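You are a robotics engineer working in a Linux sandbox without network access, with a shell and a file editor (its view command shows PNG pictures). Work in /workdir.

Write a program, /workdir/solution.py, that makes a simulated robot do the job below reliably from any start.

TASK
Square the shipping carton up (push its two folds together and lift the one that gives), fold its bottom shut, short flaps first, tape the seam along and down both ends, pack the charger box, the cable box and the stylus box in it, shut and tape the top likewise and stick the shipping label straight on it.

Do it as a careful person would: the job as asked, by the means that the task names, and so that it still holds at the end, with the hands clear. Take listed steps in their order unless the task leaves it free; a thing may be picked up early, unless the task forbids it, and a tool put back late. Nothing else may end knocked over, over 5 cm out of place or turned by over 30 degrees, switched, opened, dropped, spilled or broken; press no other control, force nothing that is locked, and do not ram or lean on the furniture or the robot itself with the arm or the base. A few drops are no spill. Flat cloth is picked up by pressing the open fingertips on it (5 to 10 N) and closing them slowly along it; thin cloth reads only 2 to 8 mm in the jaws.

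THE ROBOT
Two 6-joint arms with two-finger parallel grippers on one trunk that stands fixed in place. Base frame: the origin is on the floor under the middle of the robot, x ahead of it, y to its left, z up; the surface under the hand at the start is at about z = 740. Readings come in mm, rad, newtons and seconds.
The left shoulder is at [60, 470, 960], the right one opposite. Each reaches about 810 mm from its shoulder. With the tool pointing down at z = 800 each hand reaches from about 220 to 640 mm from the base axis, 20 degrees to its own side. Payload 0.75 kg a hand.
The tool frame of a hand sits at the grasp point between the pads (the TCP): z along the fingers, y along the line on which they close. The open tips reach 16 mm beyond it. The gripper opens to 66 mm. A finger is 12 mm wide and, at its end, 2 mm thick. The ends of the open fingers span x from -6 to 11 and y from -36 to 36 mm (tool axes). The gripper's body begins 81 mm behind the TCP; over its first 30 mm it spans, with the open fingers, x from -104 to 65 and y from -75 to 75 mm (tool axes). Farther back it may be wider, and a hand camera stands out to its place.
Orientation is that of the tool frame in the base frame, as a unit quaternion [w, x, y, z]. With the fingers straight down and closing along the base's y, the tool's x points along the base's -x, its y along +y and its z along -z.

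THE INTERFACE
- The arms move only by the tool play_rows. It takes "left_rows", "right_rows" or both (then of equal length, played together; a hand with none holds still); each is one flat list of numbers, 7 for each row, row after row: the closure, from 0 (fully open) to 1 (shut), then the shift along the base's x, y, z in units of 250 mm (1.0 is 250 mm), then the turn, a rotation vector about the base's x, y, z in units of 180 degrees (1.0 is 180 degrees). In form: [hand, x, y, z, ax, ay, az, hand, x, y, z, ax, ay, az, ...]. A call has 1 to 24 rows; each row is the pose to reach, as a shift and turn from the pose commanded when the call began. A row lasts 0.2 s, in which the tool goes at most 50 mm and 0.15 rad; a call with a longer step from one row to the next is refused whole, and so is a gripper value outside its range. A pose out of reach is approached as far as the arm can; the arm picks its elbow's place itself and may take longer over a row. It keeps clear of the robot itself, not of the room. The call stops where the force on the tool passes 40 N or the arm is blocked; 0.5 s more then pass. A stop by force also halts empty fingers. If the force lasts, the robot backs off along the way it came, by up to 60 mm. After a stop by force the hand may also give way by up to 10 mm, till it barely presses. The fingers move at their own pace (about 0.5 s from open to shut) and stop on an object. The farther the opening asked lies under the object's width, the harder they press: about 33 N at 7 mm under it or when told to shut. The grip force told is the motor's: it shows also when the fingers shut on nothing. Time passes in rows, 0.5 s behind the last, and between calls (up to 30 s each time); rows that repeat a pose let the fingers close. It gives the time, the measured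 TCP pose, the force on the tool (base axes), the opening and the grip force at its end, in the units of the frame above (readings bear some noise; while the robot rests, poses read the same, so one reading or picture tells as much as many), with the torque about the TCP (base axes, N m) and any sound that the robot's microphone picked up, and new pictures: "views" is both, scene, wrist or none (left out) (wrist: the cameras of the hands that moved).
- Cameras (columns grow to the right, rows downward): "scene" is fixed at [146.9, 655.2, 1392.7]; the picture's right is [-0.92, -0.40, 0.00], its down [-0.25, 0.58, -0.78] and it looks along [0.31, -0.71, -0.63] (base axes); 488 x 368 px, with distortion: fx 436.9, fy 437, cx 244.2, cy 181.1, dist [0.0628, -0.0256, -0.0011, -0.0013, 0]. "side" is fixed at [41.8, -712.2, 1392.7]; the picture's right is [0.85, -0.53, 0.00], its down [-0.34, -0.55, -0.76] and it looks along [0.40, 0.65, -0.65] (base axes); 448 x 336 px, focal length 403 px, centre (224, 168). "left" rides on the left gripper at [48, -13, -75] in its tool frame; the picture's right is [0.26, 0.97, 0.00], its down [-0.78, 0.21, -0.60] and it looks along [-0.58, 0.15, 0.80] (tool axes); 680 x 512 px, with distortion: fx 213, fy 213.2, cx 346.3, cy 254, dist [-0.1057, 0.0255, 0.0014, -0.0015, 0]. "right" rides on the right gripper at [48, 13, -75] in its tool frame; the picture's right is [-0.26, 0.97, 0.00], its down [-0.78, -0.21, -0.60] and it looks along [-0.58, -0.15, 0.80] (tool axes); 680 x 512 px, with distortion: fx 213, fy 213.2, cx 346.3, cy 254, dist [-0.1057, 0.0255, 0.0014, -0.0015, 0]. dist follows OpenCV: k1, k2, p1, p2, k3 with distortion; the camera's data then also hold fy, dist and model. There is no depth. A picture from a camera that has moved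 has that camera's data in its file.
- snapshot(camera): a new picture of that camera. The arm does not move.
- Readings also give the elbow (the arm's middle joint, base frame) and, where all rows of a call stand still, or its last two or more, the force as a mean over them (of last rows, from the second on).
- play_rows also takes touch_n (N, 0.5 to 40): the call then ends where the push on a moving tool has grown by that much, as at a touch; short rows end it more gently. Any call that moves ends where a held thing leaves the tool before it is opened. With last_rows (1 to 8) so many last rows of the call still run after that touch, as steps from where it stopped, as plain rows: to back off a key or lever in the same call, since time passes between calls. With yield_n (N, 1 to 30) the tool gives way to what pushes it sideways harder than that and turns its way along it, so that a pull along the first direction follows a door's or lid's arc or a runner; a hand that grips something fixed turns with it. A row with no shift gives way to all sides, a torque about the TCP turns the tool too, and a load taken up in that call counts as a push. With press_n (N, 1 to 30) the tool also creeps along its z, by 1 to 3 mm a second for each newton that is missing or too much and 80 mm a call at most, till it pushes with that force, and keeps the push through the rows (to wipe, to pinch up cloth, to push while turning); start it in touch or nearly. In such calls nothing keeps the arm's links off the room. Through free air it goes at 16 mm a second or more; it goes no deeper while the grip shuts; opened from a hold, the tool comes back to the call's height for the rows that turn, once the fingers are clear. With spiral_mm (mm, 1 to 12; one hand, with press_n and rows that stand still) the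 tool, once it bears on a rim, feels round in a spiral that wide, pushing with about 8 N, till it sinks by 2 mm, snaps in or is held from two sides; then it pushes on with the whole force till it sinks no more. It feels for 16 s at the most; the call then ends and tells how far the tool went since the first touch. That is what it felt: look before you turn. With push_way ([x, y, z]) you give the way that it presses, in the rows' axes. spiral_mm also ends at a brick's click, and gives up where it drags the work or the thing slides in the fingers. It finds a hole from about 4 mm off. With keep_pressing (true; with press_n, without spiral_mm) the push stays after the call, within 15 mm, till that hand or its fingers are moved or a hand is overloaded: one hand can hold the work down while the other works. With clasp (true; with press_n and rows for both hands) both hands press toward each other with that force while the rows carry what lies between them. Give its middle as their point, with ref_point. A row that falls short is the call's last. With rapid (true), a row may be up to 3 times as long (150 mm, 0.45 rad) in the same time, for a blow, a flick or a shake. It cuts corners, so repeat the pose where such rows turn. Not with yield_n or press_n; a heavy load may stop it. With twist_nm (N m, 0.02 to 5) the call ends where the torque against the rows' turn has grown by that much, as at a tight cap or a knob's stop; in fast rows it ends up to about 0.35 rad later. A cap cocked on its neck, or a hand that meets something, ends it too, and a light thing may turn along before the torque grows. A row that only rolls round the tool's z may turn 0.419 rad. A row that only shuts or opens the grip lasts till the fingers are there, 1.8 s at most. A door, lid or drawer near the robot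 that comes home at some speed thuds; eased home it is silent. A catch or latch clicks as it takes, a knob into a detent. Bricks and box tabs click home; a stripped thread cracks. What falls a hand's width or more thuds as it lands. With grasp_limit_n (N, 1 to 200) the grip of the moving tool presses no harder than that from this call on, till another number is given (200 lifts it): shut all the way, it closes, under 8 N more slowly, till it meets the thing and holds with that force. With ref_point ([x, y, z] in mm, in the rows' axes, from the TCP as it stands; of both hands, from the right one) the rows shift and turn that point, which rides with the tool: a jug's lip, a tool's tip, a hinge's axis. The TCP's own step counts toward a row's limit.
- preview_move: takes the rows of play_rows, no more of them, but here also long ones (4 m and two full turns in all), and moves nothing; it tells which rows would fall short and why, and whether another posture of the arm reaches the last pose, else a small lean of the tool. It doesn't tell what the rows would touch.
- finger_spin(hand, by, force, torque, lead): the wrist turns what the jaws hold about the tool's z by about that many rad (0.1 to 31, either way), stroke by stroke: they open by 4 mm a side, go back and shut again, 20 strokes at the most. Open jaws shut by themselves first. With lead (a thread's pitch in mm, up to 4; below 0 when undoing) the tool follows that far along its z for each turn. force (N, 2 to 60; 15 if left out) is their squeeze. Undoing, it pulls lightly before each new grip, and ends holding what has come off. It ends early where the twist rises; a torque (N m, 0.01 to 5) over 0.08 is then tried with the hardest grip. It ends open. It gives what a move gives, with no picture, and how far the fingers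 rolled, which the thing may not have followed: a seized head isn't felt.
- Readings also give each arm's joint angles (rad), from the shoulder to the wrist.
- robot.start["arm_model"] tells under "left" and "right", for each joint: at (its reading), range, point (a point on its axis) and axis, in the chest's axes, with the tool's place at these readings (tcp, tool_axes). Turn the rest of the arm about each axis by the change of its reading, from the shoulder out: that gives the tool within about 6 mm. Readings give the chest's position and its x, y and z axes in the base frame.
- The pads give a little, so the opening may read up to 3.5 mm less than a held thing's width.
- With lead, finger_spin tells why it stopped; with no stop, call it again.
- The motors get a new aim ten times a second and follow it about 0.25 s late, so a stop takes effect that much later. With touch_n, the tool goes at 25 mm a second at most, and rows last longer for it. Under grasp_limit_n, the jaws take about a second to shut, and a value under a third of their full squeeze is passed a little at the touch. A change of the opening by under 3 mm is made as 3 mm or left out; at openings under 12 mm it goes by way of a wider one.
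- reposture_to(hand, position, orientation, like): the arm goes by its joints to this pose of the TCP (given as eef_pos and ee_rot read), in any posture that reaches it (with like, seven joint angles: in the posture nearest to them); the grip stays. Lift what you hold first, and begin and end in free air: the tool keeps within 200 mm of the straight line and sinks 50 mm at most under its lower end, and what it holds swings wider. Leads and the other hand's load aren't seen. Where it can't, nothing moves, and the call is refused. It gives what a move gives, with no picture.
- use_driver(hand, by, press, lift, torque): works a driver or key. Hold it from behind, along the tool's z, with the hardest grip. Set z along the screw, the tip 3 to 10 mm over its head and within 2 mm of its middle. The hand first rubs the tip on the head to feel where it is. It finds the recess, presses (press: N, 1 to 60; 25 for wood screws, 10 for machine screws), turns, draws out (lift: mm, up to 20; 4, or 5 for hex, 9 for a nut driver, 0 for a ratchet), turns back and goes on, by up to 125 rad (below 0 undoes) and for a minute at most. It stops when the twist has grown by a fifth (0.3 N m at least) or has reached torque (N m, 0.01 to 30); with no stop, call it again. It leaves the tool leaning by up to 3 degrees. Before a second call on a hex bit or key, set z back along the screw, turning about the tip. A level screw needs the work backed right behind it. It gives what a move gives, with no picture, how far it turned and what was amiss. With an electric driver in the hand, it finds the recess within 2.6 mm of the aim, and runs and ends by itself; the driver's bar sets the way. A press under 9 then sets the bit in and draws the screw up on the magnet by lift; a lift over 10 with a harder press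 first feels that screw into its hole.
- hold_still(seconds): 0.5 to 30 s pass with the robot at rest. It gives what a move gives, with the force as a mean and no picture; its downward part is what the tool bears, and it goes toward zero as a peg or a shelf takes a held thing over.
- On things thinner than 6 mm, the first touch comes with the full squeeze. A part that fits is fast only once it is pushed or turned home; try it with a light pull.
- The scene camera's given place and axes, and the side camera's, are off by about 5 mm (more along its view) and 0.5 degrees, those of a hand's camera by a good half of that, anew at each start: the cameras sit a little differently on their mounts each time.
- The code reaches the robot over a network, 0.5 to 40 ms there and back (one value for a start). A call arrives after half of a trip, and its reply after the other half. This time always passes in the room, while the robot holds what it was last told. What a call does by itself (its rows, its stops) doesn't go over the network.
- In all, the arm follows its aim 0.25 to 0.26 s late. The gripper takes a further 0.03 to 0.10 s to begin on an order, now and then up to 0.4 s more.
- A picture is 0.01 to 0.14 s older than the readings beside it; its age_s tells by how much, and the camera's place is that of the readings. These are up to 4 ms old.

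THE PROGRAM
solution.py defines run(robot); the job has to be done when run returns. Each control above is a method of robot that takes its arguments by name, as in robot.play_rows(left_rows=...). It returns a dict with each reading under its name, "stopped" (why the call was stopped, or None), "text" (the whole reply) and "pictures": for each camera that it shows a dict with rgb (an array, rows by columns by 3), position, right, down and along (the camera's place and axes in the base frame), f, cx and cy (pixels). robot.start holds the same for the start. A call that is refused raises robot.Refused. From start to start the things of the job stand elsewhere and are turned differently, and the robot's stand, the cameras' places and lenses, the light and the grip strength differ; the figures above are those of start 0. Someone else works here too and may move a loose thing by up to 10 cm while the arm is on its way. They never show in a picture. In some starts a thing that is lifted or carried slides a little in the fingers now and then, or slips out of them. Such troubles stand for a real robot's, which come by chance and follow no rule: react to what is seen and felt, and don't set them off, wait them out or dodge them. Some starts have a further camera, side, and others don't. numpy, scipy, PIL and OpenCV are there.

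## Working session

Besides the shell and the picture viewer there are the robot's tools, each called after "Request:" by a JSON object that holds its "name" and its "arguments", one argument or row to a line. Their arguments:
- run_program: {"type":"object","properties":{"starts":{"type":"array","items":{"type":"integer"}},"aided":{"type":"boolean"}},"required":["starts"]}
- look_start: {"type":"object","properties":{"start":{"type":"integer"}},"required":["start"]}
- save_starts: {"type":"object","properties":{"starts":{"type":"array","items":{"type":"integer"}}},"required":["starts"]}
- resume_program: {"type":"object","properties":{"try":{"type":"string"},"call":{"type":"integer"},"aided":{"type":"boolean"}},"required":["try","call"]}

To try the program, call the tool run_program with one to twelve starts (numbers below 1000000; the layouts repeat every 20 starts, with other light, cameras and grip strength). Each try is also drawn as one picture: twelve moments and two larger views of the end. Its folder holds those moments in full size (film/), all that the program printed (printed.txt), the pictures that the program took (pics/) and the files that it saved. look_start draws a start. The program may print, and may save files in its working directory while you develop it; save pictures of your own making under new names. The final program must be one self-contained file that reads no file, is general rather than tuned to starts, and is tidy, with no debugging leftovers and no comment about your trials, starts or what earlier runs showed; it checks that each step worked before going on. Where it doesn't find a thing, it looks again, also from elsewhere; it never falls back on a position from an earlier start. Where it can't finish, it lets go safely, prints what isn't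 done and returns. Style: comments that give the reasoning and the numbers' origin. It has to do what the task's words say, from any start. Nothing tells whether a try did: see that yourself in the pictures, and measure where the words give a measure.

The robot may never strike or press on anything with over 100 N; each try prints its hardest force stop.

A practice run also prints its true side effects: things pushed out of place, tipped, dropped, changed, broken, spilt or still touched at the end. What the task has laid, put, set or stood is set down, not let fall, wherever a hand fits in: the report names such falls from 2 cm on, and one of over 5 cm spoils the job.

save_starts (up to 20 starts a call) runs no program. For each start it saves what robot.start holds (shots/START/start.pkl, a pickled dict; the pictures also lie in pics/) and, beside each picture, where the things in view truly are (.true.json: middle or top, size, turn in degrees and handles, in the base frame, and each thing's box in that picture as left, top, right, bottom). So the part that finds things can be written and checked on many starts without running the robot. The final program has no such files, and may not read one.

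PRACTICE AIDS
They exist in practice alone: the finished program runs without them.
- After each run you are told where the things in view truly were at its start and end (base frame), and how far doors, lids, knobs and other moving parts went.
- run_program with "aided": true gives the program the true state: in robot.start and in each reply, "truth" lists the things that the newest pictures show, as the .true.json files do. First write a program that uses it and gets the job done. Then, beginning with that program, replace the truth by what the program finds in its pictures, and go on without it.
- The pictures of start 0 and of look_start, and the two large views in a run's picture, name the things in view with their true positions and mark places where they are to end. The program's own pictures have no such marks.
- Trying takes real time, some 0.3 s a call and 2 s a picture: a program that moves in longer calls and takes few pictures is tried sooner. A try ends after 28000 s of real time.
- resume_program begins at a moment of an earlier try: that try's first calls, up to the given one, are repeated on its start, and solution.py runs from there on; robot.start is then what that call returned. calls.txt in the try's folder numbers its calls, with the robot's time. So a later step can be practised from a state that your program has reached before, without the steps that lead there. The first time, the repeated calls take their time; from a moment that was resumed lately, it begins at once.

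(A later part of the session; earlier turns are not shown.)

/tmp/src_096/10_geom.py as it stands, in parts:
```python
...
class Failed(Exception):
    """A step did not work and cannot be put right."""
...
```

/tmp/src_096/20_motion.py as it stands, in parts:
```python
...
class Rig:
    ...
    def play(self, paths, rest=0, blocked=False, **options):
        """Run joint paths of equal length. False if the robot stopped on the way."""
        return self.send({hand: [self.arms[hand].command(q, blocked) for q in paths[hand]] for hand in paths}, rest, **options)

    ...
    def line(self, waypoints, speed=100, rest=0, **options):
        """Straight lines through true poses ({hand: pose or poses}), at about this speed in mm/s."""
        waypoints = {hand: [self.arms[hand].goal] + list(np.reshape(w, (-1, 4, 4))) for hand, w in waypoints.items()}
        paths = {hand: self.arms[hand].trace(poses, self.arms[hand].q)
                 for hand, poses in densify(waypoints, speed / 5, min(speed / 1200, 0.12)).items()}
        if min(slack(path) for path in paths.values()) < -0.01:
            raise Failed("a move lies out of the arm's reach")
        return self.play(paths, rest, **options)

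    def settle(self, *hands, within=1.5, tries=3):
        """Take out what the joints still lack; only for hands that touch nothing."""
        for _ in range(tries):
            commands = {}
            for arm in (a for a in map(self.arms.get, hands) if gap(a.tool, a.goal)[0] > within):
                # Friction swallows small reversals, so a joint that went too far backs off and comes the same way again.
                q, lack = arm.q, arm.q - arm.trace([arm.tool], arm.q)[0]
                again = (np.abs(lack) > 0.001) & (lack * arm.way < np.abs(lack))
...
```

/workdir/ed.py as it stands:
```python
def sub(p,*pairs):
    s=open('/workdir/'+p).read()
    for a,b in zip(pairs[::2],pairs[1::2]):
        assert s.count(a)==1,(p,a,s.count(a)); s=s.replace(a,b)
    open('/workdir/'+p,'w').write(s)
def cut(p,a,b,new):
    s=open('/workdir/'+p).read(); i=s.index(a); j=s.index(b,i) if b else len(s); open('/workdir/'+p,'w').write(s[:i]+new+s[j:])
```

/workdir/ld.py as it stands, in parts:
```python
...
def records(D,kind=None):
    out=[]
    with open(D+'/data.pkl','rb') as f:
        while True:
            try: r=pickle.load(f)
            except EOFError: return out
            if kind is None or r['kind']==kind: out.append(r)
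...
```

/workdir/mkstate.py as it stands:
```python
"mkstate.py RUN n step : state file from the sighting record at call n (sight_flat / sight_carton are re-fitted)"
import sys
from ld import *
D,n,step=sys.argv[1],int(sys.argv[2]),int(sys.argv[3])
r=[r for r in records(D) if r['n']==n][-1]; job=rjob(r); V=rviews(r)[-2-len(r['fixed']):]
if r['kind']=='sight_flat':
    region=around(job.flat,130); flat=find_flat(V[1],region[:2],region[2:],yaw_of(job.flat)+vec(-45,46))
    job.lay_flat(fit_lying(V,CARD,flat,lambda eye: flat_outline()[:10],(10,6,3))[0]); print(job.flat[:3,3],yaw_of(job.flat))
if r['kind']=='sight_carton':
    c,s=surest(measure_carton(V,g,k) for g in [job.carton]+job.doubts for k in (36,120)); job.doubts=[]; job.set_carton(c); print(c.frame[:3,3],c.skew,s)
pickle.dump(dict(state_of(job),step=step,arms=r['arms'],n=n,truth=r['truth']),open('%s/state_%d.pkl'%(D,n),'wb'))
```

```bash
cd /workdir && cut -c1-200 $(ls -d runs/* | tail -1)/out.txt | head -50
```

```text
== 1 squaring the carton
   carry left cable box (0, -1) 0 merits 11 15 [500. 220.]
   cable box share 0.86
#5 sight_box err 8 0 -0.3 (96, 45, 24)
   cable box share 0.86
#8 sight_box err 8 -0 -0.3 (96, 45, 24)
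   carry left charger box (-10, -1) 0 merits 15 13 [560. 180.]
   charger box share 0.85
#19 sight_box err -13 -69 1.7 (80, 52, 36)
   charger box share 0.75
#40 find_box err -14 -70 1.1 (80, 52, 36)
   carry left charger box (-10, -1) 0 merits 15 13 [560. 180.]
   charger box share 0.86
#43 sight_box err -14 -70 1.9 (80, 52, 36)
   charger box share 0.86
#45 sight_box err -14 -70 1.9 (80, 52, 36)
   approach left 13 of 16 gap 17 [ 0.7  0.6  1.8  1.2  0.8 -0.5]
   approach right 0 of 2 gap 138 [ 0.1  0.3  1.9  0.9  1.3 -0.5]
#63 astride l[377  56 751] e[5 4 6] F[-11  17  15] w0 r[ 424 -241  879] e[ 5 -5  4] F[  2 -12  14] w27 C [377 -64 742] y-80 t0? wall 58?,58? b:0?,0?,0?,0? t:0?,0?,0?,0?
  #64 STOP stopped in row 8 (right hand): the held thing left the tool; the commanded pose is now the measured one
Trouble with squaring the carton: a move was stopped (stopped in row 8 (right hand): the held thing left the tool; the commanded pose is now the measured one).
#64 TROUBLE Failed('a move was stopped (stopped in row 8 (right hand): the held thing left the tool; the commanded pose is now the measured one)') work_at:2614 square:2568 open_up:1769 move:466
#64  l[377  56 751] e[0 0 0] F[-2  0  1] w0 r[ 414 -192  899] e[0 0 0] F[2 0 0] w26 C [377 -64 742] y-80 t0? wall 58?,58? b:0?,0?,0?,0? t:0?,0?,0?,0?
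   carton share 0.89
#79 sight_carton [ 393. -127.  805.] y11 err [0 0 0 0 0 0] skew -35 (-35) [0 0 2 0] ([0 0 2 0])
   approach left 9 of 16 gap 51 [ 1.   0.5  2.   0.6 -0.2  1.1]
   approach right 0 of 2 gap 149 [ 0.   0.4  1.8  0.9  1.3 -0.6]
#88 astride l[360  32 750] e[1 1 5] F[-10  19  14] w0 r[ 427 -269  876] e[ 3 -7  6] F[  2 -10  12] w27 C [377 -64 742] y-80 t0? wall 58?,58? b:0?,0?,0?,0? t:0?,0?,0?,0?
  #89 STOP stopped in row 6 (right hand): the held thing left the tool; the commanded pose is now the measured one
Trouble with squaring the carton: a move was stopped (stopped in row 6 (right hand): the held thing left the tool; the commanded pose is now the measured one).
#89 TROUBLE Failed('a move was stopped (stopped in row 6 (right hand): the held thing left the tool; the commanded pose is now the measured one)') work_at:2614 square:2568 open_up:1769 move:466
#89  l[360  32 751] e[0 0 0] F[0 2 1] w0 r[ 420 -234  894] e[0 0 0] F[ 0  0 -1] w26 C [377 -64 742] y-80 t0? wall 58?,58? b:0?,0?,0?,0? t:0?,0?,0?,0?
   carton share 0.86
#105 sight_carton [ 401. -147.  805.] y9 err [0 0 0 0 0 0] skew -34 (-34) [  0   0 -11  -1] ([  0   0 -11  -1])
   approach left 3 of 16 gap 26 [ 0.8  0.6  1.8  1.2  0.5 -0.1]
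   approach right 0 of 2 gap 154 [-0.1  0.4  1.9  0.9  1.3 -0.6]
#115 astride l[382  13 752] e[2 1 6] F[-9 16 14] w0 r[ 429 -290  875] e[ 3 -7  4] F[  7 -13  15] w27 C [377 -64 742] y-80 t0? wall 58?,58? b:0?,0?,0?,0? t:0?,0?,0?,0?
  #116 STOP stopped in row 6 (right hand): the held thing left the tool; the commanded pose is now the measured one
Trouble with squaring the carton: a move was stopped (stopped in row 6 (right hand): the held thing left the tool; the commanded pose is now the measured one).
#116 TROUBLE Failed('a move was stopped (stopped in row 6 (right hand): the held thing left the tool; the commanded pose is now the measured one)') work_at:2614 square:2568 open_up:1769 move:466
#116  l[382  12 752] e[0 0 0] F[ 1 -1  0] w0 r[ 422 -248  898] e[0 0 0] F[ 0  0 -1] w27 C [377 -64 742] y-80 t0? wall 58?,58? b:0?,0?,0?,0? t:0?,0?,0?,0?
   carton share 0.89
#131 sight_carton [ 404. -167.  805.] y9 err [0 0 0 0 0 0] skew -35 (-35) [ 0  1  0 -1] ([ 0  1  0 -1])
   approach left 3 of 16 gap 22 [ 0.8  0.6  1.7  1.1  0.5 -0. ]
   approach right 0 of 2 gap 154 [-0.1  0.4  1.8  0.8  1.4 -0.6]
#138 astride l[387  -7 752] e[4 0 6] F[-11  20  18] w0 r[ 435 -312  873] e[ 5 -9  2] F[  8 -15  13] w28 C [377 -64 742] y-80 t0? wall 58?,58? b:0?,0?,0?,0? t:0?,0?,0?,0?
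  #139 STOP stopped in row 8 (right hand): the held thing left the tool; the commanded pose is now the measured one
Trouble with squaring the carton: a move was stopped (stopped in row 8 (right hand): the held thing left the tool; the commanded pose is now the measured one).
#139 TROUBLE Failed('a move was stopped (stopped in row 8 (right hand): the held thing left the tool; the commanded pose is now the measured one)') work_at:2614 square:2568 open_up:1769 move:466
#139  l[387  -8 752] e[0 0 0] F[-2  2  2] w0 r[ 425 -251  900] e[0 0 0] F[ 1  0 -1] w26 C [377 -64 742] y-80 t0? wall 58?,58? b:0?,0?,0?,0? t:0?,0?,0?,0?
```

```bash
cd /workdir && cat > /tmp/e.py <<'E'
import sys; sys.path.insert(0,'/workdir')
from ed import *
sub('src/20_motion.py','''            raise Failed("a move lies out of the arm's reach")
        return self.play(paths, rest, **options)
''','''            raise Failed("a move lies out of the arm's reach")
        while not self.play(paths, rest, **options):
            # Card that comes free from between open jaws stops a call too, but is no loss: the line goes on from there.
            hand = next((h for h in paths if "(%s hand): the held thing left" % h in str(self.reply["stopped"])), None)
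            if not hand or self.arms[hand].opening == 0 or len(paths[hand]) == 1:
                return False
            done = min(np.abs(paths[hand] - self.arms[hand].joints).sum(1).argmin() + 1, len(paths[hand]) - 1)
            paths = {h: path[done:] for h, path in paths.items()}
        return True
''')
E
python3 /tmp/e.py; ./go 2 runs/094_start30/state_230.pkl
```

```text
(no output)
```

Request:
{"name": "resume_program", "arguments": {
  "try": "094_start30",
  "call": 230,
  "aided": true
}}

```text
start 30: the program ran to its end; ended at 563 s after 82 calls; force stops 0; side effects: none; picture: runs/099_start30/film.png
truly, at the start (base frame, mm): shipping carton middle [421.0, -165.0, 742.0], turned -53.0 degrees; charger box middle [355.0, 132.0, 758.0], turned 119.0 degrees; shipping carton inside top [385.0, -191.0, 818.0], turned -53.0 degrees; cable box middle [607.0, -70.0, 752.0], turned -26.0 degrees; stylus box middle [341.0, 28.0, 751.0], turned -165.0 degrees; shipping label middle [562.0, 54.0, 815.0], turned -85.0 degrees; shipping carton left bottom flap middle [332.0, -187.0, 748.0], turned to 0.0 degrees (shut 90.0, open 0.0); shipping carton front bottom flap middle [350.0, -218.0, 742.0], turned to 0.0 degrees (shut 90.0, open 0.0); shipping carton left wall middle [400.0, -136.0, 748.0], turned to 2.0 degrees (shut 90.0, open 0.0); shipping carton back bottom flap middle [439.0, -338.0, 751.0], turned to 0.0 degrees (shut 90.0, open 0.0); shipping carton back wall middle [510.0, -285.0, 751.0], turned to 178.0 degrees (shut 90.0, open 0.0); shipping carton left top flap middle [468.0, -86.0, 748.0], turned to 0.0 degrees (shut 90.0, open 0.0); shipping carton front top flap middle [492.0, -112.0, 742.0], turned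 to 0.0 degrees (shut 90.0, open 0.0); shipping carton right bottom flap middle [463.0, -364.0, 744.0], turned to -0.0 degrees (shut 90.0, open 0.0); shipping carton right wall middle [531.0, -313.0, 744.0], turned to 2.0 degrees (shut 90.0, open 0.0); shipping carton back top flap middle [582.0, -232.0, 751.0], turned to 0.0 degrees (shut 90.0, open 0.0)
truly, at the end (base frame, mm): shipping carton middle [376.0, -67.0, 742.0], turned -81.0 degrees; charger box middle [549.0, 178.0, 758.0], turned 46.0 degrees; cable box middle [494.0, 221.0, 752.0], turned 45.0 degrees; stylus box middle [371.0, 261.0, 751.0], turned -179.0 degrees; shipping label middle [562.0, 54.0, 815.0], turned -85.0 degrees; shipping carton right bottom flap middle [312.0, -202.0, 818.0], turned to 0.0 degrees (shut 90.0, open 0.0); shipping carton left wall middle [359.0, 33.0, 818.0], turned to 82.0 degrees (shut 90.0, open 0.0); shipping carton right wall middle [396.0, -188.0, 818.0], turned to 82.0 degrees (shut 90.0, open 0.0); shipping carton back bottom flap middle [292.0, -102.0, 894.0], turned to 0.0 degrees (shut 90.0, open 0.0); shipping carton left top flap middle [443.0, 47.0, 818.0], turned to 0.0 degrees (shut 90.0, open 0.0); shipping carton back wall middle [379.0, -88.0, 894.0], turned to 98.0 degrees (shut 90.0, open 0.0); shipping carton left bottom flap middle [276.0, 19.0, 818.0], turned to 0.4 degrees (shut 90.0, open 0.0); shipping carton right top flap middle [480.0, -174.0, 818.0], turned to -0.0 degrees (shut 90.0, open 0.0); shipping carton back top flap middle [467.0, -73.0, 894.0], turned to 0.4 degrees (shut 90.0, open 0.0); label feeder middle [587.0, 57.0, 777.0], turned -85.0 degrees; shipping carton front bottom flap middle [288.0, -82.0, 742.0], turned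 to 0.1 degrees (shut 90.0, open 0.0)
truly, parts that move: shipping carton left bottom flap turns from 90 (shut) to 0 (open) degrees: 0 at the start, 0 to 0.4 on the way, 0.4 at the end; shipping carton front bottom flap turns from 90 (shut) to 0 (open) degrees: 0 at the start, 0 to 0.1 on the way, 0.1 at the end; shipping carton left wall turns from 90 (shut) to 0 (open) degrees: 2 at the start, 2 to 135 on the way, 82 at the end; shipping carton back bottom flap turns from 90 (shut) to 0 (open) degrees: 0 at the start, 0 to 0 on the way, 0 at the end; shipping carton back wall turns from 90 (shut) to 0 (open) degrees: 178 at the start, 45 to 178 on the way, 98 at the end; shipping carton left top flap turns from 90 (shut) to 0 (open) degrees: 0 at the start, 0 to 0 on the way, 0 at the end; shipping carton front top flap turns from 90 (shut) to 0 (open) degrees: 0 at the start, 0 to 0.1 on the way, 0.1 at the end; shipping carton right bottom flap turns from 90 (shut) to 0 (open) degrees: -0 at the start, -0 to -0 on the way, 0 at the end
```

```bash
cd /workdir && cut -c1-200 $(ls -d runs/* | tail -1)/out.txt | sed -n 15,50p
```

```text
#46 sight_box err -5 -7 -0.1 (80, 52, 36)
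   charger box share 0.86
#50 sight_box err -5 -7 -0.1 (80, 52, 36)
   approach left 13 of 16 gap 17 [ 0.7  0.6  1.8  1.2  0.8 -0.5]
   approach right 0 of 2 gap 138 [ 0.1  0.3  1.9  0.9  1.3 -0.5]
#68 astride l[376  54 751] e[3 2 6] F[-13  18  17] w0 r[ 423 -240  881] e[ 5 -3  6] F[ 3 -8 11] w27 C [378 -68 742] y-80 t0 wall 63,63 b:0,0,0,0 t:0,0,0,0
  #69 STOP stopped in row 5 (right hand): the held thing left the tool; the commanded pose is now the measured one
#70 82 l[376  53 751] e[4 1 6] F[-6 12 14] w0 r[ 411 -189  900] e[1 0 6] F[ 1 -1 -1] w26 C [378 -70 742] y-80 t0 wall 88,88 b:0,0,0,0 t:0,0,0,0
#71 free l[362  98 764] e[-2  2 -5] F[  8  -8 -11] w0 r[ 403 -141  896] e[0 1 2] F[-9 -7  5] w25 C [376 -66 742] y-81 t0 wall 105,105 b:0,0,0,0 t:0,0,0,0
#74 134 l[ 313  376 1113] e[-2  3 -3] F[ 3 -2 -3] w0 r[391 -74 863] e[ 1 -1  1] F[-6 -8  3] w25 C [377 -65 742] y-81 t0 wall 135,135 b:0,0,0,0 t:0,0,0,0
   carton share 0.83
#81 sight_carton [385. -77. 818.] y9 err [8 0 0 0 0 0] skew -8 (-8) [ 0  1  5 -1] ([0 0 0 0])
   cpu 5 t 562 saved at 311
```

```bash
cd /workdir
grep -n "open_up\|press" mock.py | head; ./go 12; (nohup ./mk20 > /tmp/mk.out 2>&1 &)
```

```text
6:np.set_printoptions(precision=1,suppress=True,linewidth=200)
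```

Request:
{"name": "run_program", "arguments": {
  "starts": [39,45,47,48,51,53,55],
  "aided": true
}}

```text
start 39: the program ran to its end; ended at 1720 s after 1019 calls; force stops 0; side effects: none; picture: runs/100_start39/film.png
truly, at the start (base frame, mm): shipping carton middle [401.0, -132.0, 742.0], turned -90.0 degrees; charger box middle [370.0, 62.0, 758.0], turned -165.0 degrees; shipping carton inside top [357.0, -132.0, 818.0], turned -90.0 degrees; cable box middle [375.0, 262.0, 752.0], turned -33.0 degrees; stylus box middle [257.0, 96.0, 751.0], turned -95.0 degrees; shipping label middle [523.0, 117.0, 815.0], turned -60.0 degrees; shipping carton left bottom flap middle [316.0, -97.0, 748.0], turned to 0.0 degrees (shut 90.0, open 0.0); shipping carton front bottom flap middle [312.0, -132.0, 742.0], turned to 0.0 degrees (shut 90.0, open 0.0); shipping carton left wall middle [401.0, -97.0, 748.0], turned to 2.0 degrees (shut 90.0, open 0.0); shipping carton back bottom flap middle [313.0, -282.0, 751.0], turned to 0.0 degrees (shut 90.0, open 0.0); shipping carton back wall middle [402.0, -282.0, 751.0], turned to 178.0 degrees (shut 90.0, open 0.0); shipping carton right bottom flap middle [317.0, -317.0, 744.0], turned to -0.0 degrees (shut 90.0, open 0.0); shipping carton left top flap middle [486.0, -97.0, 748.0], turned to 0.0 degrees (shut 90.0, open 0.0); shipping carton front top flap middle [490.0, -132.0, 742.0], turned to 0.0 degrees (shut 90.0, open 0.0); shipping carton right wall middle [402.0, -317.0, 744.0], turned to 2.0 degrees (shut 90.0, open 0.0); shipping carton back top flap middle [490.0, -282.0, 751.0], turned to 0.0 degrees (shut 90.0, open 0.0)
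truly, at the end (base frame, mm): shipping carton middle [456.0, -200.0, 792.0], turned -82.0 degrees; shipping label middle [347.0, -214.0, 845.0], turned -175.0 degrees; shipping carton right top flap middle [389.0, -285.0, 839.0], turned to 90.9 degrees (shut 90.0, open 0.0); shipping carton back top flap middle [342.0, -218.0, 843.0], turned to 90.4 degrees (shut 90.0, open 0.0); shipping carton right wall middle [395.0, -322.0, 792.0], turned to 88.7 degrees (shut 90.0, open 0.0); shipping carton front top flap middle [418.0, -205.0, 843.0], turned to 90.4 degrees (shut 90.0, open 0.0); shipping carton back wall middle [304.0, -223.0, 792.0], turned to 91.3 degrees (shut 90.0, open 0.0); shipping carton left top flap middle [371.0, -138.0, 838.0], turned to 92.1 degrees (shut 90.0, open 0.0); shipping carton left wall middle [365.0, -101.0, 792.0], turned to 88.7 degrees (shut 90.0, open 0.0); leaflet middle [636.0, -259.0, 873.0], turned -92.0 degrees
truly, parts that move: shipping carton left bottom flap turns from 90 (shut) to 0 (open) degrees: 0 at the start, 0 to 150.1 on the way, 89.7 at the end; shipping carton front bottom flap turns from 90 (shut) to 0 (open) degrees: 0 at the start, 0 to 90.4 on the way, 90.1 at the end; shipping carton left wall turns from 90 (shut) to 0 (open) degrees: 2 at the start, 2 to 135 on the way, 88.7 at the end; shipping carton back bottom flap turns from 90 (shut) to 0 (open) degrees: 0 at the start, -1.9 to 90.4 on the way, 90.1 at the end; shipping carton back wall turns from 90 (shut) to 0 (open) degrees: 178 at the start, 45 to 178 on the way, 91.3 at the end; shipping carton right bottom flap turns from 90 (shut) to 0 (open) degrees: -0 at the start, -0 to 155.4 on the way, 89.8 at the end; shipping carton left top flap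 turns from 90 (shut) to 0 (open) degrees: 0 at the start, 0 to 152.5 on the way, 92.1 at the end; shipping carton front top flap turns from 90 (shut) to 0 (open) degrees: 0 at the start, -40.5 to 90.4 on the way, 90.4 at the end

start 45: the program ran to its end; ended at 1774 s after 1056 calls; force stops 0; side effects: none; picture: runs/100_start45/film.png
truly, at the start (base frame, mm): shipping carton middle [434.0, -181.0, 742.0], turned -67.0 degrees; charger box middle [431.0, 33.0, 758.0], turned 176.0 degrees; shipping carton inside top [393.0, -198.0, 818.0], turned -67.0 degrees; cable box middle [444.0, 169.0, 752.0], turned 11.0 degrees; stylus box middle [314.0, 58.0, 751.0], turned -107.0 degrees; shipping label middle [597.0, 64.0, 815.0], turned -62.0 degrees; shipping carton back bottom flap middle [410.0, -353.0, 751.0], turned to 0.0 degrees (shut 90.0, open 0.0); shipping carton back wall middle [492.0, -319.0, 751.0], turned to 178.0 degrees (shut 90.0, open 0.0); shipping carton front bottom flap middle [352.0, -215.0, 742.0], turned to 0.0 degrees (shut 90.0, open 0.0); shipping carton left bottom flap middle [342.0, -181.0, 748.0], turned to 0.0 degrees (shut 90.0, open 0.0); shipping carton back top flap middle [574.0, -284.0, 751.0], turned to 0.0 degrees (shut 90.0, open 0.0); shipping carton left wall middle [420.0, -148.0, 748.0], turned to 2.0 degrees (shut 90.0, open 0.0); shipping carton front top flap middle [516.0, -146.0, 742.0], turned to 0.0 degrees (shut 90.0, open 0.0); shipping carton left top flap middle [499.0, -115.0, 748.0], turned to 0.0 degrees (shut 90.0, open 0.0); red tape gun middle [422.0, -557.0, 769.0], turned 7.0 degrees; label feeder middle [620.0, 77.0, 777.0], turned -62.0 degrees
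truly, at the end (base frame, mm): shipping carton middle [458.0, -197.0, 792.0], turned -83.0 degrees; shipping label middle [348.0, -208.0, 845.0], turned -175.0 degrees; shipping carton right top flap middle [390.0, -282.0, 839.0], turned to 90.7 degrees (shut 90.0, open 0.0); shipping carton back top flap middle [344.0, -217.0, 843.0], turned to 90.3 degrees (shut 90.0, open 0.0); shipping carton right wall middle [396.0, -320.0, 792.0], turned to 87.8 degrees (shut 90.0, open 0.0); shipping carton front top flap middle [420.0, -202.0, 843.0], turned to 90.3 degrees (shut 90.0, open 0.0); shipping carton back wall middle [306.0, -222.0, 792.0], turned to 92.2 degrees (shut 90.0, open 0.0); shipping carton left top flap middle [374.0, -136.0, 839.0], turned to 90.2 degrees (shut 90.0, open 0.0); red tape gun middle [420.0, -559.0, 769.0], turned 7.0 degrees; shipping carton left wall middle [368.0, -98.0, 792.0], turned to 87.8 degrees (shut 90.0, open 0.0)
truly, parts that move: shipping carton back bottom flap turns from 90 (shut) to 0 (open) degrees: 0 at the start, -1.8 to 90.5 on the way, 90 at the end; shipping carton back wall turns from 90 (shut) to 0 (open) degrees: 178 at the start, 45 to 178 on the way, 92.2 at the end; shipping carton front bottom flap turns from 90 (shut) to 0 (open) degrees: 0 at the start, 0 to 90.5 on the way, 90.1 at the end; shipping carton left bottom flap turns from 90 (shut) to 0 (open) degrees: 0 at the start, 0 to 154.3 on the way, 89.7 at the end; shipping carton back top flap turns from 90 (shut) to 0 (open) degrees: 0 at the start, -48.6 to 90.3 on the way, 90.3 at the end; shipping carton left wall turns from 90 (shut) to 0 (open) degrees: 2 at the start, 2 to 135 on the way, 87.8 at the end; shipping carton front top flap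 turns from 90 (shut) to 0 (open) degrees: 0 at the start, -44.4 to 90.4 on the way, 90.3 at the end; shipping carton left top flap turns from 90 (shut) to 0 (open) degrees: 0 at the start, 0 to 150.4 on the way, 90.2 at the end

start 47: the program ran to its end; ended at 1563 s after 853 calls; force stops 1, the hardest at 40 N; side effects: none; picture: runs/100_start47/film.png
truly, at the start (base frame, mm): shipping carton middle [408.0, -272.0, 742.0], turned -75.0 degrees; charger box middle [394.0, -89.0, 758.0], turned -90.0 degrees; shipping carton inside top [365.0, -283.0, 818.0], turned -75.0 degrees; cable box middle [328.0, 116.0, 752.0], turned 4.0 degrees; stylus box middle [291.0, 17.0, 751.0], turned -175.0 degrees; shipping label middle [488.0, -11.0, 815.0], turned -98.0 degrees; shipping carton back wall middle [446.0, -416.0, 751.0], turned to 178.0 degrees (shut 90.0, open 0.0); shipping carton back bottom flap middle [361.0, -439.0, 751.0], turned to 0.0 degrees (shut 90.0, open 0.0); shipping carton left wall middle [399.0, -238.0, 748.0], turned to 2.0 degrees (shut 90.0, open 0.0); shipping carton front bottom flap middle [322.0, -295.0, 742.0], turned to 0.0 degrees (shut 90.0, open 0.0); shipping carton left bottom flap middle [316.0, -260.0, 748.0], turned to 0.0 degrees (shut 90.0, open 0.0); shipping carton right wall middle [456.0, -451.0, 744.0], turned to 2.0 degrees (shut 90.0, open 0.0); shipping carton back top flap middle [532.0, -393.0, 751.0], turned to 0.0 degrees (shut 90.0, open 0.0); shipping carton right bottom flap middle [373.0, -472.0, 744.0], turned to -0.0 degrees (shut 90.0, open 0.0); shipping carton front top flap middle [493.0, -249.0, 742.0], turned to 0.0 degrees (shut 90.0, open 0.0); shipping carton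 left top flap middle [481.0, -216.0, 748.0], turned to 0.0 degrees (shut 90.0, open 0.0)
truly, at the end (base frame, mm): shipping carton middle [303.0, -184.0, 792.0], turned 117.0 degrees; charger box middle [301.0, 34.0, 758.0], turned -136.0 degrees; shipping carton inside top [372.0, -150.0, 748.0], turned 117.0 degrees; cable box middle [395.0, -137.0, 759.0], turned 105.0 degrees; stylus box middle [334.0, -139.0, 758.0], turned 113.0 degrees; shipping label middle [488.0, -11.0, 815.0], turned -98.0 degrees; shipping carton left top flap middle [418.0, -242.0, 877.0], turned to 7.9 degrees (shut 90.0, open 0.0); shipping carton front top flap middle [290.0, -191.0, 878.0], turned to -21.9 degrees (shut 90.0, open 0.0); shipping carton left wall middle [421.0, -246.0, 792.0], turned to 87.4 degrees (shut 90.0, open 0.0); shipping carton back top flap middle [450.0, -102.0, 878.0], turned to -22.5 degrees (shut 90.0, open 0.0); shipping carton right top flap middle [330.0, -66.0, 870.0], turned to 35.2 degrees (shut 90.0, open 0.0); shipping carton left bottom flap middle [402.0, -213.0, 746.0], turned to 90.0 degrees (shut 90.0, open 0.0); shipping carton front bottom flap middle [337.0, -167.0, 742.0], turned to 90.3 degrees (shut 90.0, open 0.0); shipping carton back wall middle [437.0, -109.0, 792.0], turned to 92.6 degrees (shut 90.0, open 0.0)
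truly, parts that move: shipping carton back wall turns from 90 (shut) to 0 (open) degrees: 178 at the start, 45 to 178 on the way, 92.6 at the end; shipping carton back bottom flap turns from 90 (shut) to 0 (open) degrees: 0 at the start, -1.8 to 90.5 on the way, 90.3 at the end; shipping carton left wall turns from 90 (shut) to 0 (open) degrees: 2 at the start, 2 to 135 on the way, 87.4 at the end; shipping carton front bottom flap turns from 90 (shut) to 0 (open) degrees: 0 at the start, 0 to 90.5 on the way, 90.3 at the end; shipping carton left bottom flap turns from 90 (shut) to 0 (open) degrees: 0 at the start, 0 to 155.2 on the way, 90 at the end; shipping carton right wall turns from 90 (shut) to 0 (open) degrees: 2 at the start, 2 to 135 on the way, 87.4 at the end; shipping carton back top flap turns from 90 (shut) to 0 (open) degrees: 0 at the start, -47.9 to 6.6 on the way, -22.5 at the end; shipping carton right bottom flap turns from 90 (shut) to 0 (open) degrees: -0 at the start, -0 to 156.6 on the way, 90 at the end
GAVE UP at packing

start 48: the program ran to its end; ended at 1703 s after 976 calls; force stops 0; side effects: none; picture: runs/100_start48/film.png
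truly, at the start (base frame, mm): shipping carton middle [317.0, -161.0, 742.0], turned -65.0 degrees; charger box middle [313.0, 25.0, 758.0], turned -87.0 degrees; shipping carton inside top [277.0, -180.0, 818.0], turned -65.0 degrees; cable box middle [230.0, 209.0, 752.0], turned -72.0 degrees; stylus box middle [270.0, 110.0, 751.0], turned 10.0 degrees; shipping label middle [470.0, 54.0, 815.0], turned -70.0 degrees; leaflet middle [633.0, -243.0, 873.0], turned -88.0 degrees; shipping carton back top flap middle [461.0, -260.0, 751.0], turned to 0.0 degrees (shut 90.0, open 0.0); shipping carton back wall middle [380.0, -298.0, 751.0], turned to 178.0 degrees (shut 90.0, open 0.0); shipping carton back bottom flap middle [299.0, -335.0, 751.0], turned to 0.0 degrees (shut 90.0, open 0.0); red tape gun middle [349.0, -585.0, 769.0], turned 32.0 degrees; shipping carton front top flap middle [398.0, -124.0, 742.0], turned to 0.0 degrees (shut 90.0, open 0.0); shipping carton left top flap middle [380.0, -94.0, 748.0], turned to 0.0 degrees (shut 90.0, open 0.0); label feeder middle [494.0, 63.0, 777.0], turned -70.0 degrees; shipping carton left wall middle [303.0, -129.0, 748.0], turned to 2.0 degrees (shut 90.0, open 0.0); shipping carton front bottom flap middle [237.0, -199.0, 742.0], turned to 0.0 degrees (shut 90.0, open 0.0)
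truly, at the end (base frame, mm): shipping carton middle [436.0, -199.0, 792.0], turned -86.0 degrees; shipping label middle [328.0, -209.0, 845.0], turned -177.0 degrees; shipping carton right top flap middle [364.0, -281.0, 838.0], turned to 91.0 degrees (shut 90.0, open 0.0); shipping carton back top flap middle [321.0, -213.0, 843.0], turned to 90.3 degrees (shut 90.0, open 0.0); shipping carton right wall middle [368.0, -319.0, 792.0], turned to 88.0 degrees (shut 90.0, open 0.0); shipping carton front top flap middle [398.0, -202.0, 843.0], turned to 90.3 degrees (shut 90.0, open 0.0); shipping carton back wall middle [283.0, -215.0, 792.0], turned to 92.0 degrees (shut 90.0, open 0.0); shipping carton left top flap middle [355.0, -134.0, 839.0], turned to 90.3 degrees (shut 90.0, open 0.0); red tape gun middle [350.0, -586.0, 769.0], turned 33.0 degrees; shipping carton left wall middle [351.0, -96.0, 792.0], turned to 88.0 degrees (shut 90.0, open 0.0); leaflet middle [633.0, -243.0, 873.0], turned -88.0 degrees
truly, parts that move: shipping carton back top flap turns from 90 (shut) to 0 (open) degrees: 0 at the start, -43.3 to 90.4 on the way, 90.3 at the end; shipping carton back wall turns from 90 (shut) to 0 (open) degrees: 178 at the start, 45 to 178 on the way, 92 at the end; shipping carton back bottom flap turns from 90 (shut) to 0 (open) degrees: 0 at the start, -1.9 to 90.3 on the way, 90 at the end; shipping carton front top flap turns from 90 (shut) to 0 (open) degrees: 0 at the start, -46 to 90.4 on the way, 90.3 at the end; shipping carton left top flap turns from 90 (shut) to 0 (open) degrees: 0 at the start, 0 to 149 on the way, 90.3 at the end; shipping carton left wall turns from 90 (shut) to 0 (open) degrees: 2 at the start, 2 to 135 on the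 way, 88 at the end; shipping carton front bottom flap turns from 90 (shut) to 0 (open) degrees: 0 at the start, 0 to 90.4 on the way, 90 at the end; shipping carton left bottom flap turns from 90 (shut) to 0 (open) degrees: 0 at the start, -1 to 154.2 on the way, 89.7 at the end

start 51: the program ran to its end; ended at 1794 s after 1027 calls; force stops 0; side effects: none; picture: runs/100_start51/film.png
truly, at the start (base frame, mm): shipping carton middle [300.0, -242.0, 742.0], turned -78.0 degrees; charger box middle [264.0, -54.0, 758.0], turned 162.0 degrees; shipping carton inside top [256.0, -251.0, 818.0], turned -78.0 degrees; cable box middle [262.0, 247.0, 752.0], turned 175.0 degrees; stylus box middle [412.0, -20.0, 751.0], turned -176.0 degrees; shipping label middle [335.0, 88.0, 815.0], turned -89.0 degrees; label feeder middle [361.0, 89.0, 777.0], turned -89.0 degrees; shipping carton back top flap middle [417.0, -371.0, 751.0], turned to 0.0 degrees (shut 90.0, open 0.0); shipping carton back wall middle [330.0, -388.0, 751.0], turned to 178.0 degrees (shut 90.0, open 0.0); leaflet middle [622.0, -259.0, 873.0], turned -92.0 degrees; shipping carton front top flap middle [387.0, -224.0, 742.0], turned to 0.0 degrees (shut 90.0, open 0.0); shipping carton back bottom flap middle [243.0, -406.0, 751.0], turned to 0.0 degrees (shut 90.0, open 0.0); shipping carton left top flap middle [376.0, -190.0, 748.0], turned to 0.0 degrees (shut 90.0, open 0.0); shipping carton left wall middle [292.0, -207.0, 748.0], turned to 2.0 degrees (shut 90.0, open 0.0); red tape gun middle [486.0, -602.0, 769.0], turned 17.0 degrees; shipping carton left bottom flap middle [209.0, -224.0, 748.0], turned to 0.0 degrees (shut 90.0, open 0.0)
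truly, at the end (base frame, mm): shipping carton middle [470.0, -198.0, 792.0], turned -84.0 degrees; shipping label middle [363.0, -213.0, 845.0], turned -174.0 degrees; shipping carton right top flap middle [400.0, -283.0, 838.0], turned to 91.8 degrees (shut 90.0, open 0.0); shipping carton back top flap middle [356.0, -216.0, 843.0], turned to 90.4 degrees (shut 90.0, open 0.0); shipping carton right wall middle [405.0, -321.0, 792.0], turned to 87.4 degrees (shut 90.0, open 0.0); shipping carton front top flap middle [432.0, -202.0, 843.0], turned to 90.3 degrees (shut 90.0, open 0.0); shipping carton back wall middle [318.0, -220.0, 792.0], turned to 92.6 degrees (shut 90.0, open 0.0); shipping carton left top flap middle [388.0, -136.0, 838.0], turned to 91.3 degrees (shut 90.0, open 0.0); shipping carton left wall middle [383.0, -98.0, 792.0], turned to 87.4 degrees (shut 90.0, open 0.0); leaflet middle [622.0, -259.0, 873.0], turned -92.0 degrees
truly, parts that move: shipping carton back top flap turns from 90 (shut) to 0 (open) degrees: 0 at the start, -45.6 to 90.4 on the way, 90.4 at the end; shipping carton back wall turns from 90 (shut) to 0 (open) degrees: 178 at the start, 45 to 178 on the way, 92.6 at the end; shipping carton front top flap turns from 90 (shut) to 0 (open) degrees: 0 at the start, -48.8 to 90.4 on the way, 90.3 at the end; shipping carton back bottom flap turns from 90 (shut) to 0 (open) degrees: 0 at the start, -1.9 to 90.4 on the way, 90 at the end; shipping carton left top flap turns from 90 (shut) to 0 (open) degrees: 0 at the start, 0 to 150.7 on the way, 91.3 at the end; shipping carton left wall turns from 90 (shut) to 0 (open) degrees: 2 at the start, 2 to 135 on the way, 87.4 at the end; shipping carton left bottom flap turns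 from 90 (shut) to 0 (open) degrees: 0 at the start, 0 to 157 on the way, 89.7 at the end; shipping carton front bottom flap turns from 90 (shut) to 0 (open) degrees: 0 at the start, 0 to 90.5 on the way, 90 at the end

start 53: the program ran to its end; ended at 1993 s after 1201 calls; force stops 0; side effects: none; picture: runs/100_start53/film.png
truly, at the start (base frame, mm): shipping carton middle [425.0, -175.0, 742.0], turned -90.0 degrees; charger box middle [427.0, 10.0, 758.0], turned 13.0 degrees; shipping carton inside top [380.0, -175.0, 818.0], turned -90.0 degrees; cable box middle [434.0, 150.0, 752.0], turned 140.0 degrees; stylus box middle [329.0, 128.0, 751.0], turned 106.0 degrees; shipping label middle [535.0, 95.0, 815.0], turned -90.0 degrees; label feeder middle [561.0, 95.0, 777.0], turned -90.0 degrees; shipping carton back bottom flap middle [336.0, -325.0, 751.0], turned to 0.0 degrees (shut 90.0, open 0.0); shipping carton front bottom flap middle [336.0, -175.0, 742.0], turned to 0.0 degrees (shut 90.0, open 0.0); shipping carton left bottom flap middle [340.0, -140.0, 748.0], turned to 0.0 degrees (shut 90.0, open 0.0); shipping carton back wall middle [425.0, -325.0, 751.0], turned to 178.0 degrees (shut 90.0, open 0.0); shipping carton left wall middle [425.0, -140.0, 748.0], turned to 2.0 degrees (shut 90.0, open 0.0); shipping carton right bottom flap middle [340.0, -360.0, 744.0], turned to -0.0 degrees (shut 90.0, open 0.0); shipping carton right wall middle [425.0, -360.0, 744.0], turned to 2.0 degrees (shut 90.0, open 0.0); shipping carton back top flap middle [514.0, -325.0, 751.0], turned to 0.0 degrees (shut 90.0, open 0.0); shipping carton front top flap middle [514.0, -175.0, 742.0], turned to 0.0 degrees (shut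 90.0, open 0.0)
truly, at the end (base frame, mm): shipping carton middle [463.0, -192.0, 792.0], turned -80.0 degrees; shipping label middle [352.0, -209.0, 845.0], turned -171.0 degrees; shipping carton right top flap middle [398.0, -280.0, 839.0], turned to 90.2 degrees (shut 90.0, open 0.0); shipping carton back top flap middle [350.0, -217.0, 843.0], turned to 90.3 degrees (shut 90.0, open 0.0); shipping carton right wall middle [406.0, -318.0, 792.0], turned to 87.8 degrees (shut 90.0, open 0.0); shipping carton front top flap middle [425.0, -198.0, 843.0], turned to 90.2 degrees (shut 90.0, open 0.0); shipping carton back wall middle [312.0, -223.0, 792.0], turned to 92.2 degrees (shut 90.0, open 0.0); shipping carton left top flap middle [376.0, -135.0, 839.0], turned to 90.9 degrees (shut 90.0, open 0.0); shipping carton left wall middle [369.0, -97.0, 792.0], turned to 87.8 degrees (shut 90.0, open 0.0); red tape gun middle [450.0, -588.0, 769.0], turned 11.0 degrees
truly, parts that move: shipping carton back bottom flap turns from 90 (shut) to 0 (open) degrees: 0 at the start, -1.8 to 90.5 on the way, 90 at the end; shipping carton front bottom flap turns from 90 (shut) to 0 (open) degrees: 0 at the start, 0 to 90.4 on the way, 90 at the end; shipping carton left bottom flap turns from 90 (shut) to 0 (open) degrees: 0 at the start, 0 to 152.5 on the way, 89.7 at the end; shipping carton back wall turns from 90 (shut) to 0 (open) degrees: 178 at the start, 45 to 178 on the way, 92.2 at the end; shipping carton left wall turns from 90 (shut) to 0 (open) degrees: 2 at the start, 2 to 135 on the way, 87.8 at the end; shipping carton right bottom flap turns from 90 (shut) to 0 (open) degrees: -0 at the start, -0 to 154.8 on the way, 89.7 at the end; shipping carton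 right wall turns from 90 (shut) to 0 (open) degrees: 2 at the start, 2 to 135 on the way, 87.8 at the end; shipping carton back top flap turns from 90 (shut) to 0 (open) degrees: 0 at the start, -47.8 to 90.3 on the way, 90.3 at the end

start 55: the program ran to its end; ended at 1810 s after 1065 calls; force stops 1, the hardest at 44 N; side effects: none; picture: runs/100_start55/film.png
truly, at the start (base frame, mm): shipping carton middle [395.0, -259.0, 742.0], turned -108.0 degrees; charger box middle [386.0, -58.0, 758.0], turned -7.0 degrees; shipping carton inside top [353.0, -245.0, 818.0], turned -108.0 degrees; cable box middle [320.0, 160.0, 752.0], turned -34.0 degrees; stylus box middle [220.0, 25.0, 751.0], turned -88.0 degrees; shipping label middle [435.0, 45.0, 815.0], turned -90.0 degrees; label feeder middle [461.0, 45.0, 777.0], turned -90.0 degrees; shipping carton back wall middle [349.0, -401.0, 751.0], turned to 178.0 degrees (shut 90.0, open 0.0); shipping carton back top flap middle [433.0, -429.0, 751.0], turned to 0.0 degrees (shut 90.0, open 0.0); shipping carton left wall middle [406.0, -225.0, 748.0], turned to 2.0 degrees (shut 90.0, open 0.0); shipping carton front top flap middle [480.0, -286.0, 742.0], turned to 0.0 degrees (shut 90.0, open 0.0); shipping carton left top flap middle [487.0, -252.0, 748.0], turned to 0.0 degrees (shut 90.0, open 0.0); shipping carton back bottom flap middle [264.0, -373.0, 751.0], turned to 0.0 degrees (shut 90.0, open 0.0); shipping carton right wall middle [338.0, -435.0, 744.0], turned to 2.0 degrees (shut 90.0, open 0.0); shipping carton front bottom flap middle [311.0, -231.0, 742.0], turned to 0.0 degrees (shut 90.0, open 0.0); shipping carton left bottom flap middle [326.0, -199.0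, 748.0], turned to 0.0 degrees (shut 90.0, open 0.0)
truly, at the end (base frame, mm): shipping carton middle [449.0, -196.0, 792.0], turned -82.0 degrees; shipping label middle [345.0, -209.0, 845.0], turned -172.0 degrees; shipping carton right top flap middle [383.0, -281.0, 838.0], turned to 91.7 degrees (shut 90.0, open 0.0); shipping carton back top flap middle [335.0, -214.0, 843.0], turned to 90.4 degrees (shut 90.0, open 0.0); shipping carton right wall middle [389.0, -319.0, 792.0], turned to 89.0 degrees (shut 90.0, open 0.0); shipping carton front top flap middle [412.0, -202.0, 843.0], turned to 90.4 degrees (shut 90.0, open 0.0); shipping carton back wall middle [297.0, -220.0, 792.0], turned to 91.0 degrees (shut 90.0, open 0.0); shipping carton left top flap middle [364.0, -135.0, 838.0], turned to 91.2 degrees (shut 90.0, open 0.0); red tape gun middle [347.0, -640.0, 769.0], turned 11.0 degrees; shipping carton left wall middle [358.0, -97.0, 792.0], turned to 89.0 degrees (shut 90.0, open 0.0)
truly, parts that move: shipping carton back wall turns from 90 (shut) to 0 (open) degrees: 178 at the start, 45 to 178 on the way, 91 at the end; shipping carton back top flap turns from 90 (shut) to 0 (open) degrees: 0 at the start, -46.5 to 90.4 on the way, 90.4 at the end; shipping carton left wall turns from 90 (shut) to 0 (open) degrees: 2 at the start, 2 to 135 on the way, 89 at the end; shipping carton front top flap turns from 90 (shut) to 0 (open) degrees: 0 at the start, -45.7 to 90.5 on the way, 90.4 at the end; shipping carton left top flap turns from 90 (shut) to 0 (open) degrees: 0 at the start, 0 to 150.1 on the way, 91.2 at the end; shipping carton back bottom flap turns from 90 (shut) to 0 (open) degrees: 0 at the start, -1.9 to 90.6 on the way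, 90 at the end; shipping carton right wall turns from 90 (shut) to 0 (open) degrees: 2 at the start, 2 to 135 on the way, 89 at the end; shipping carton front bottom flap turns from 90 (shut) to 0 (open) degrees: 0 at the start, 0 to 90.7 on the way, 90.1 at the end
```

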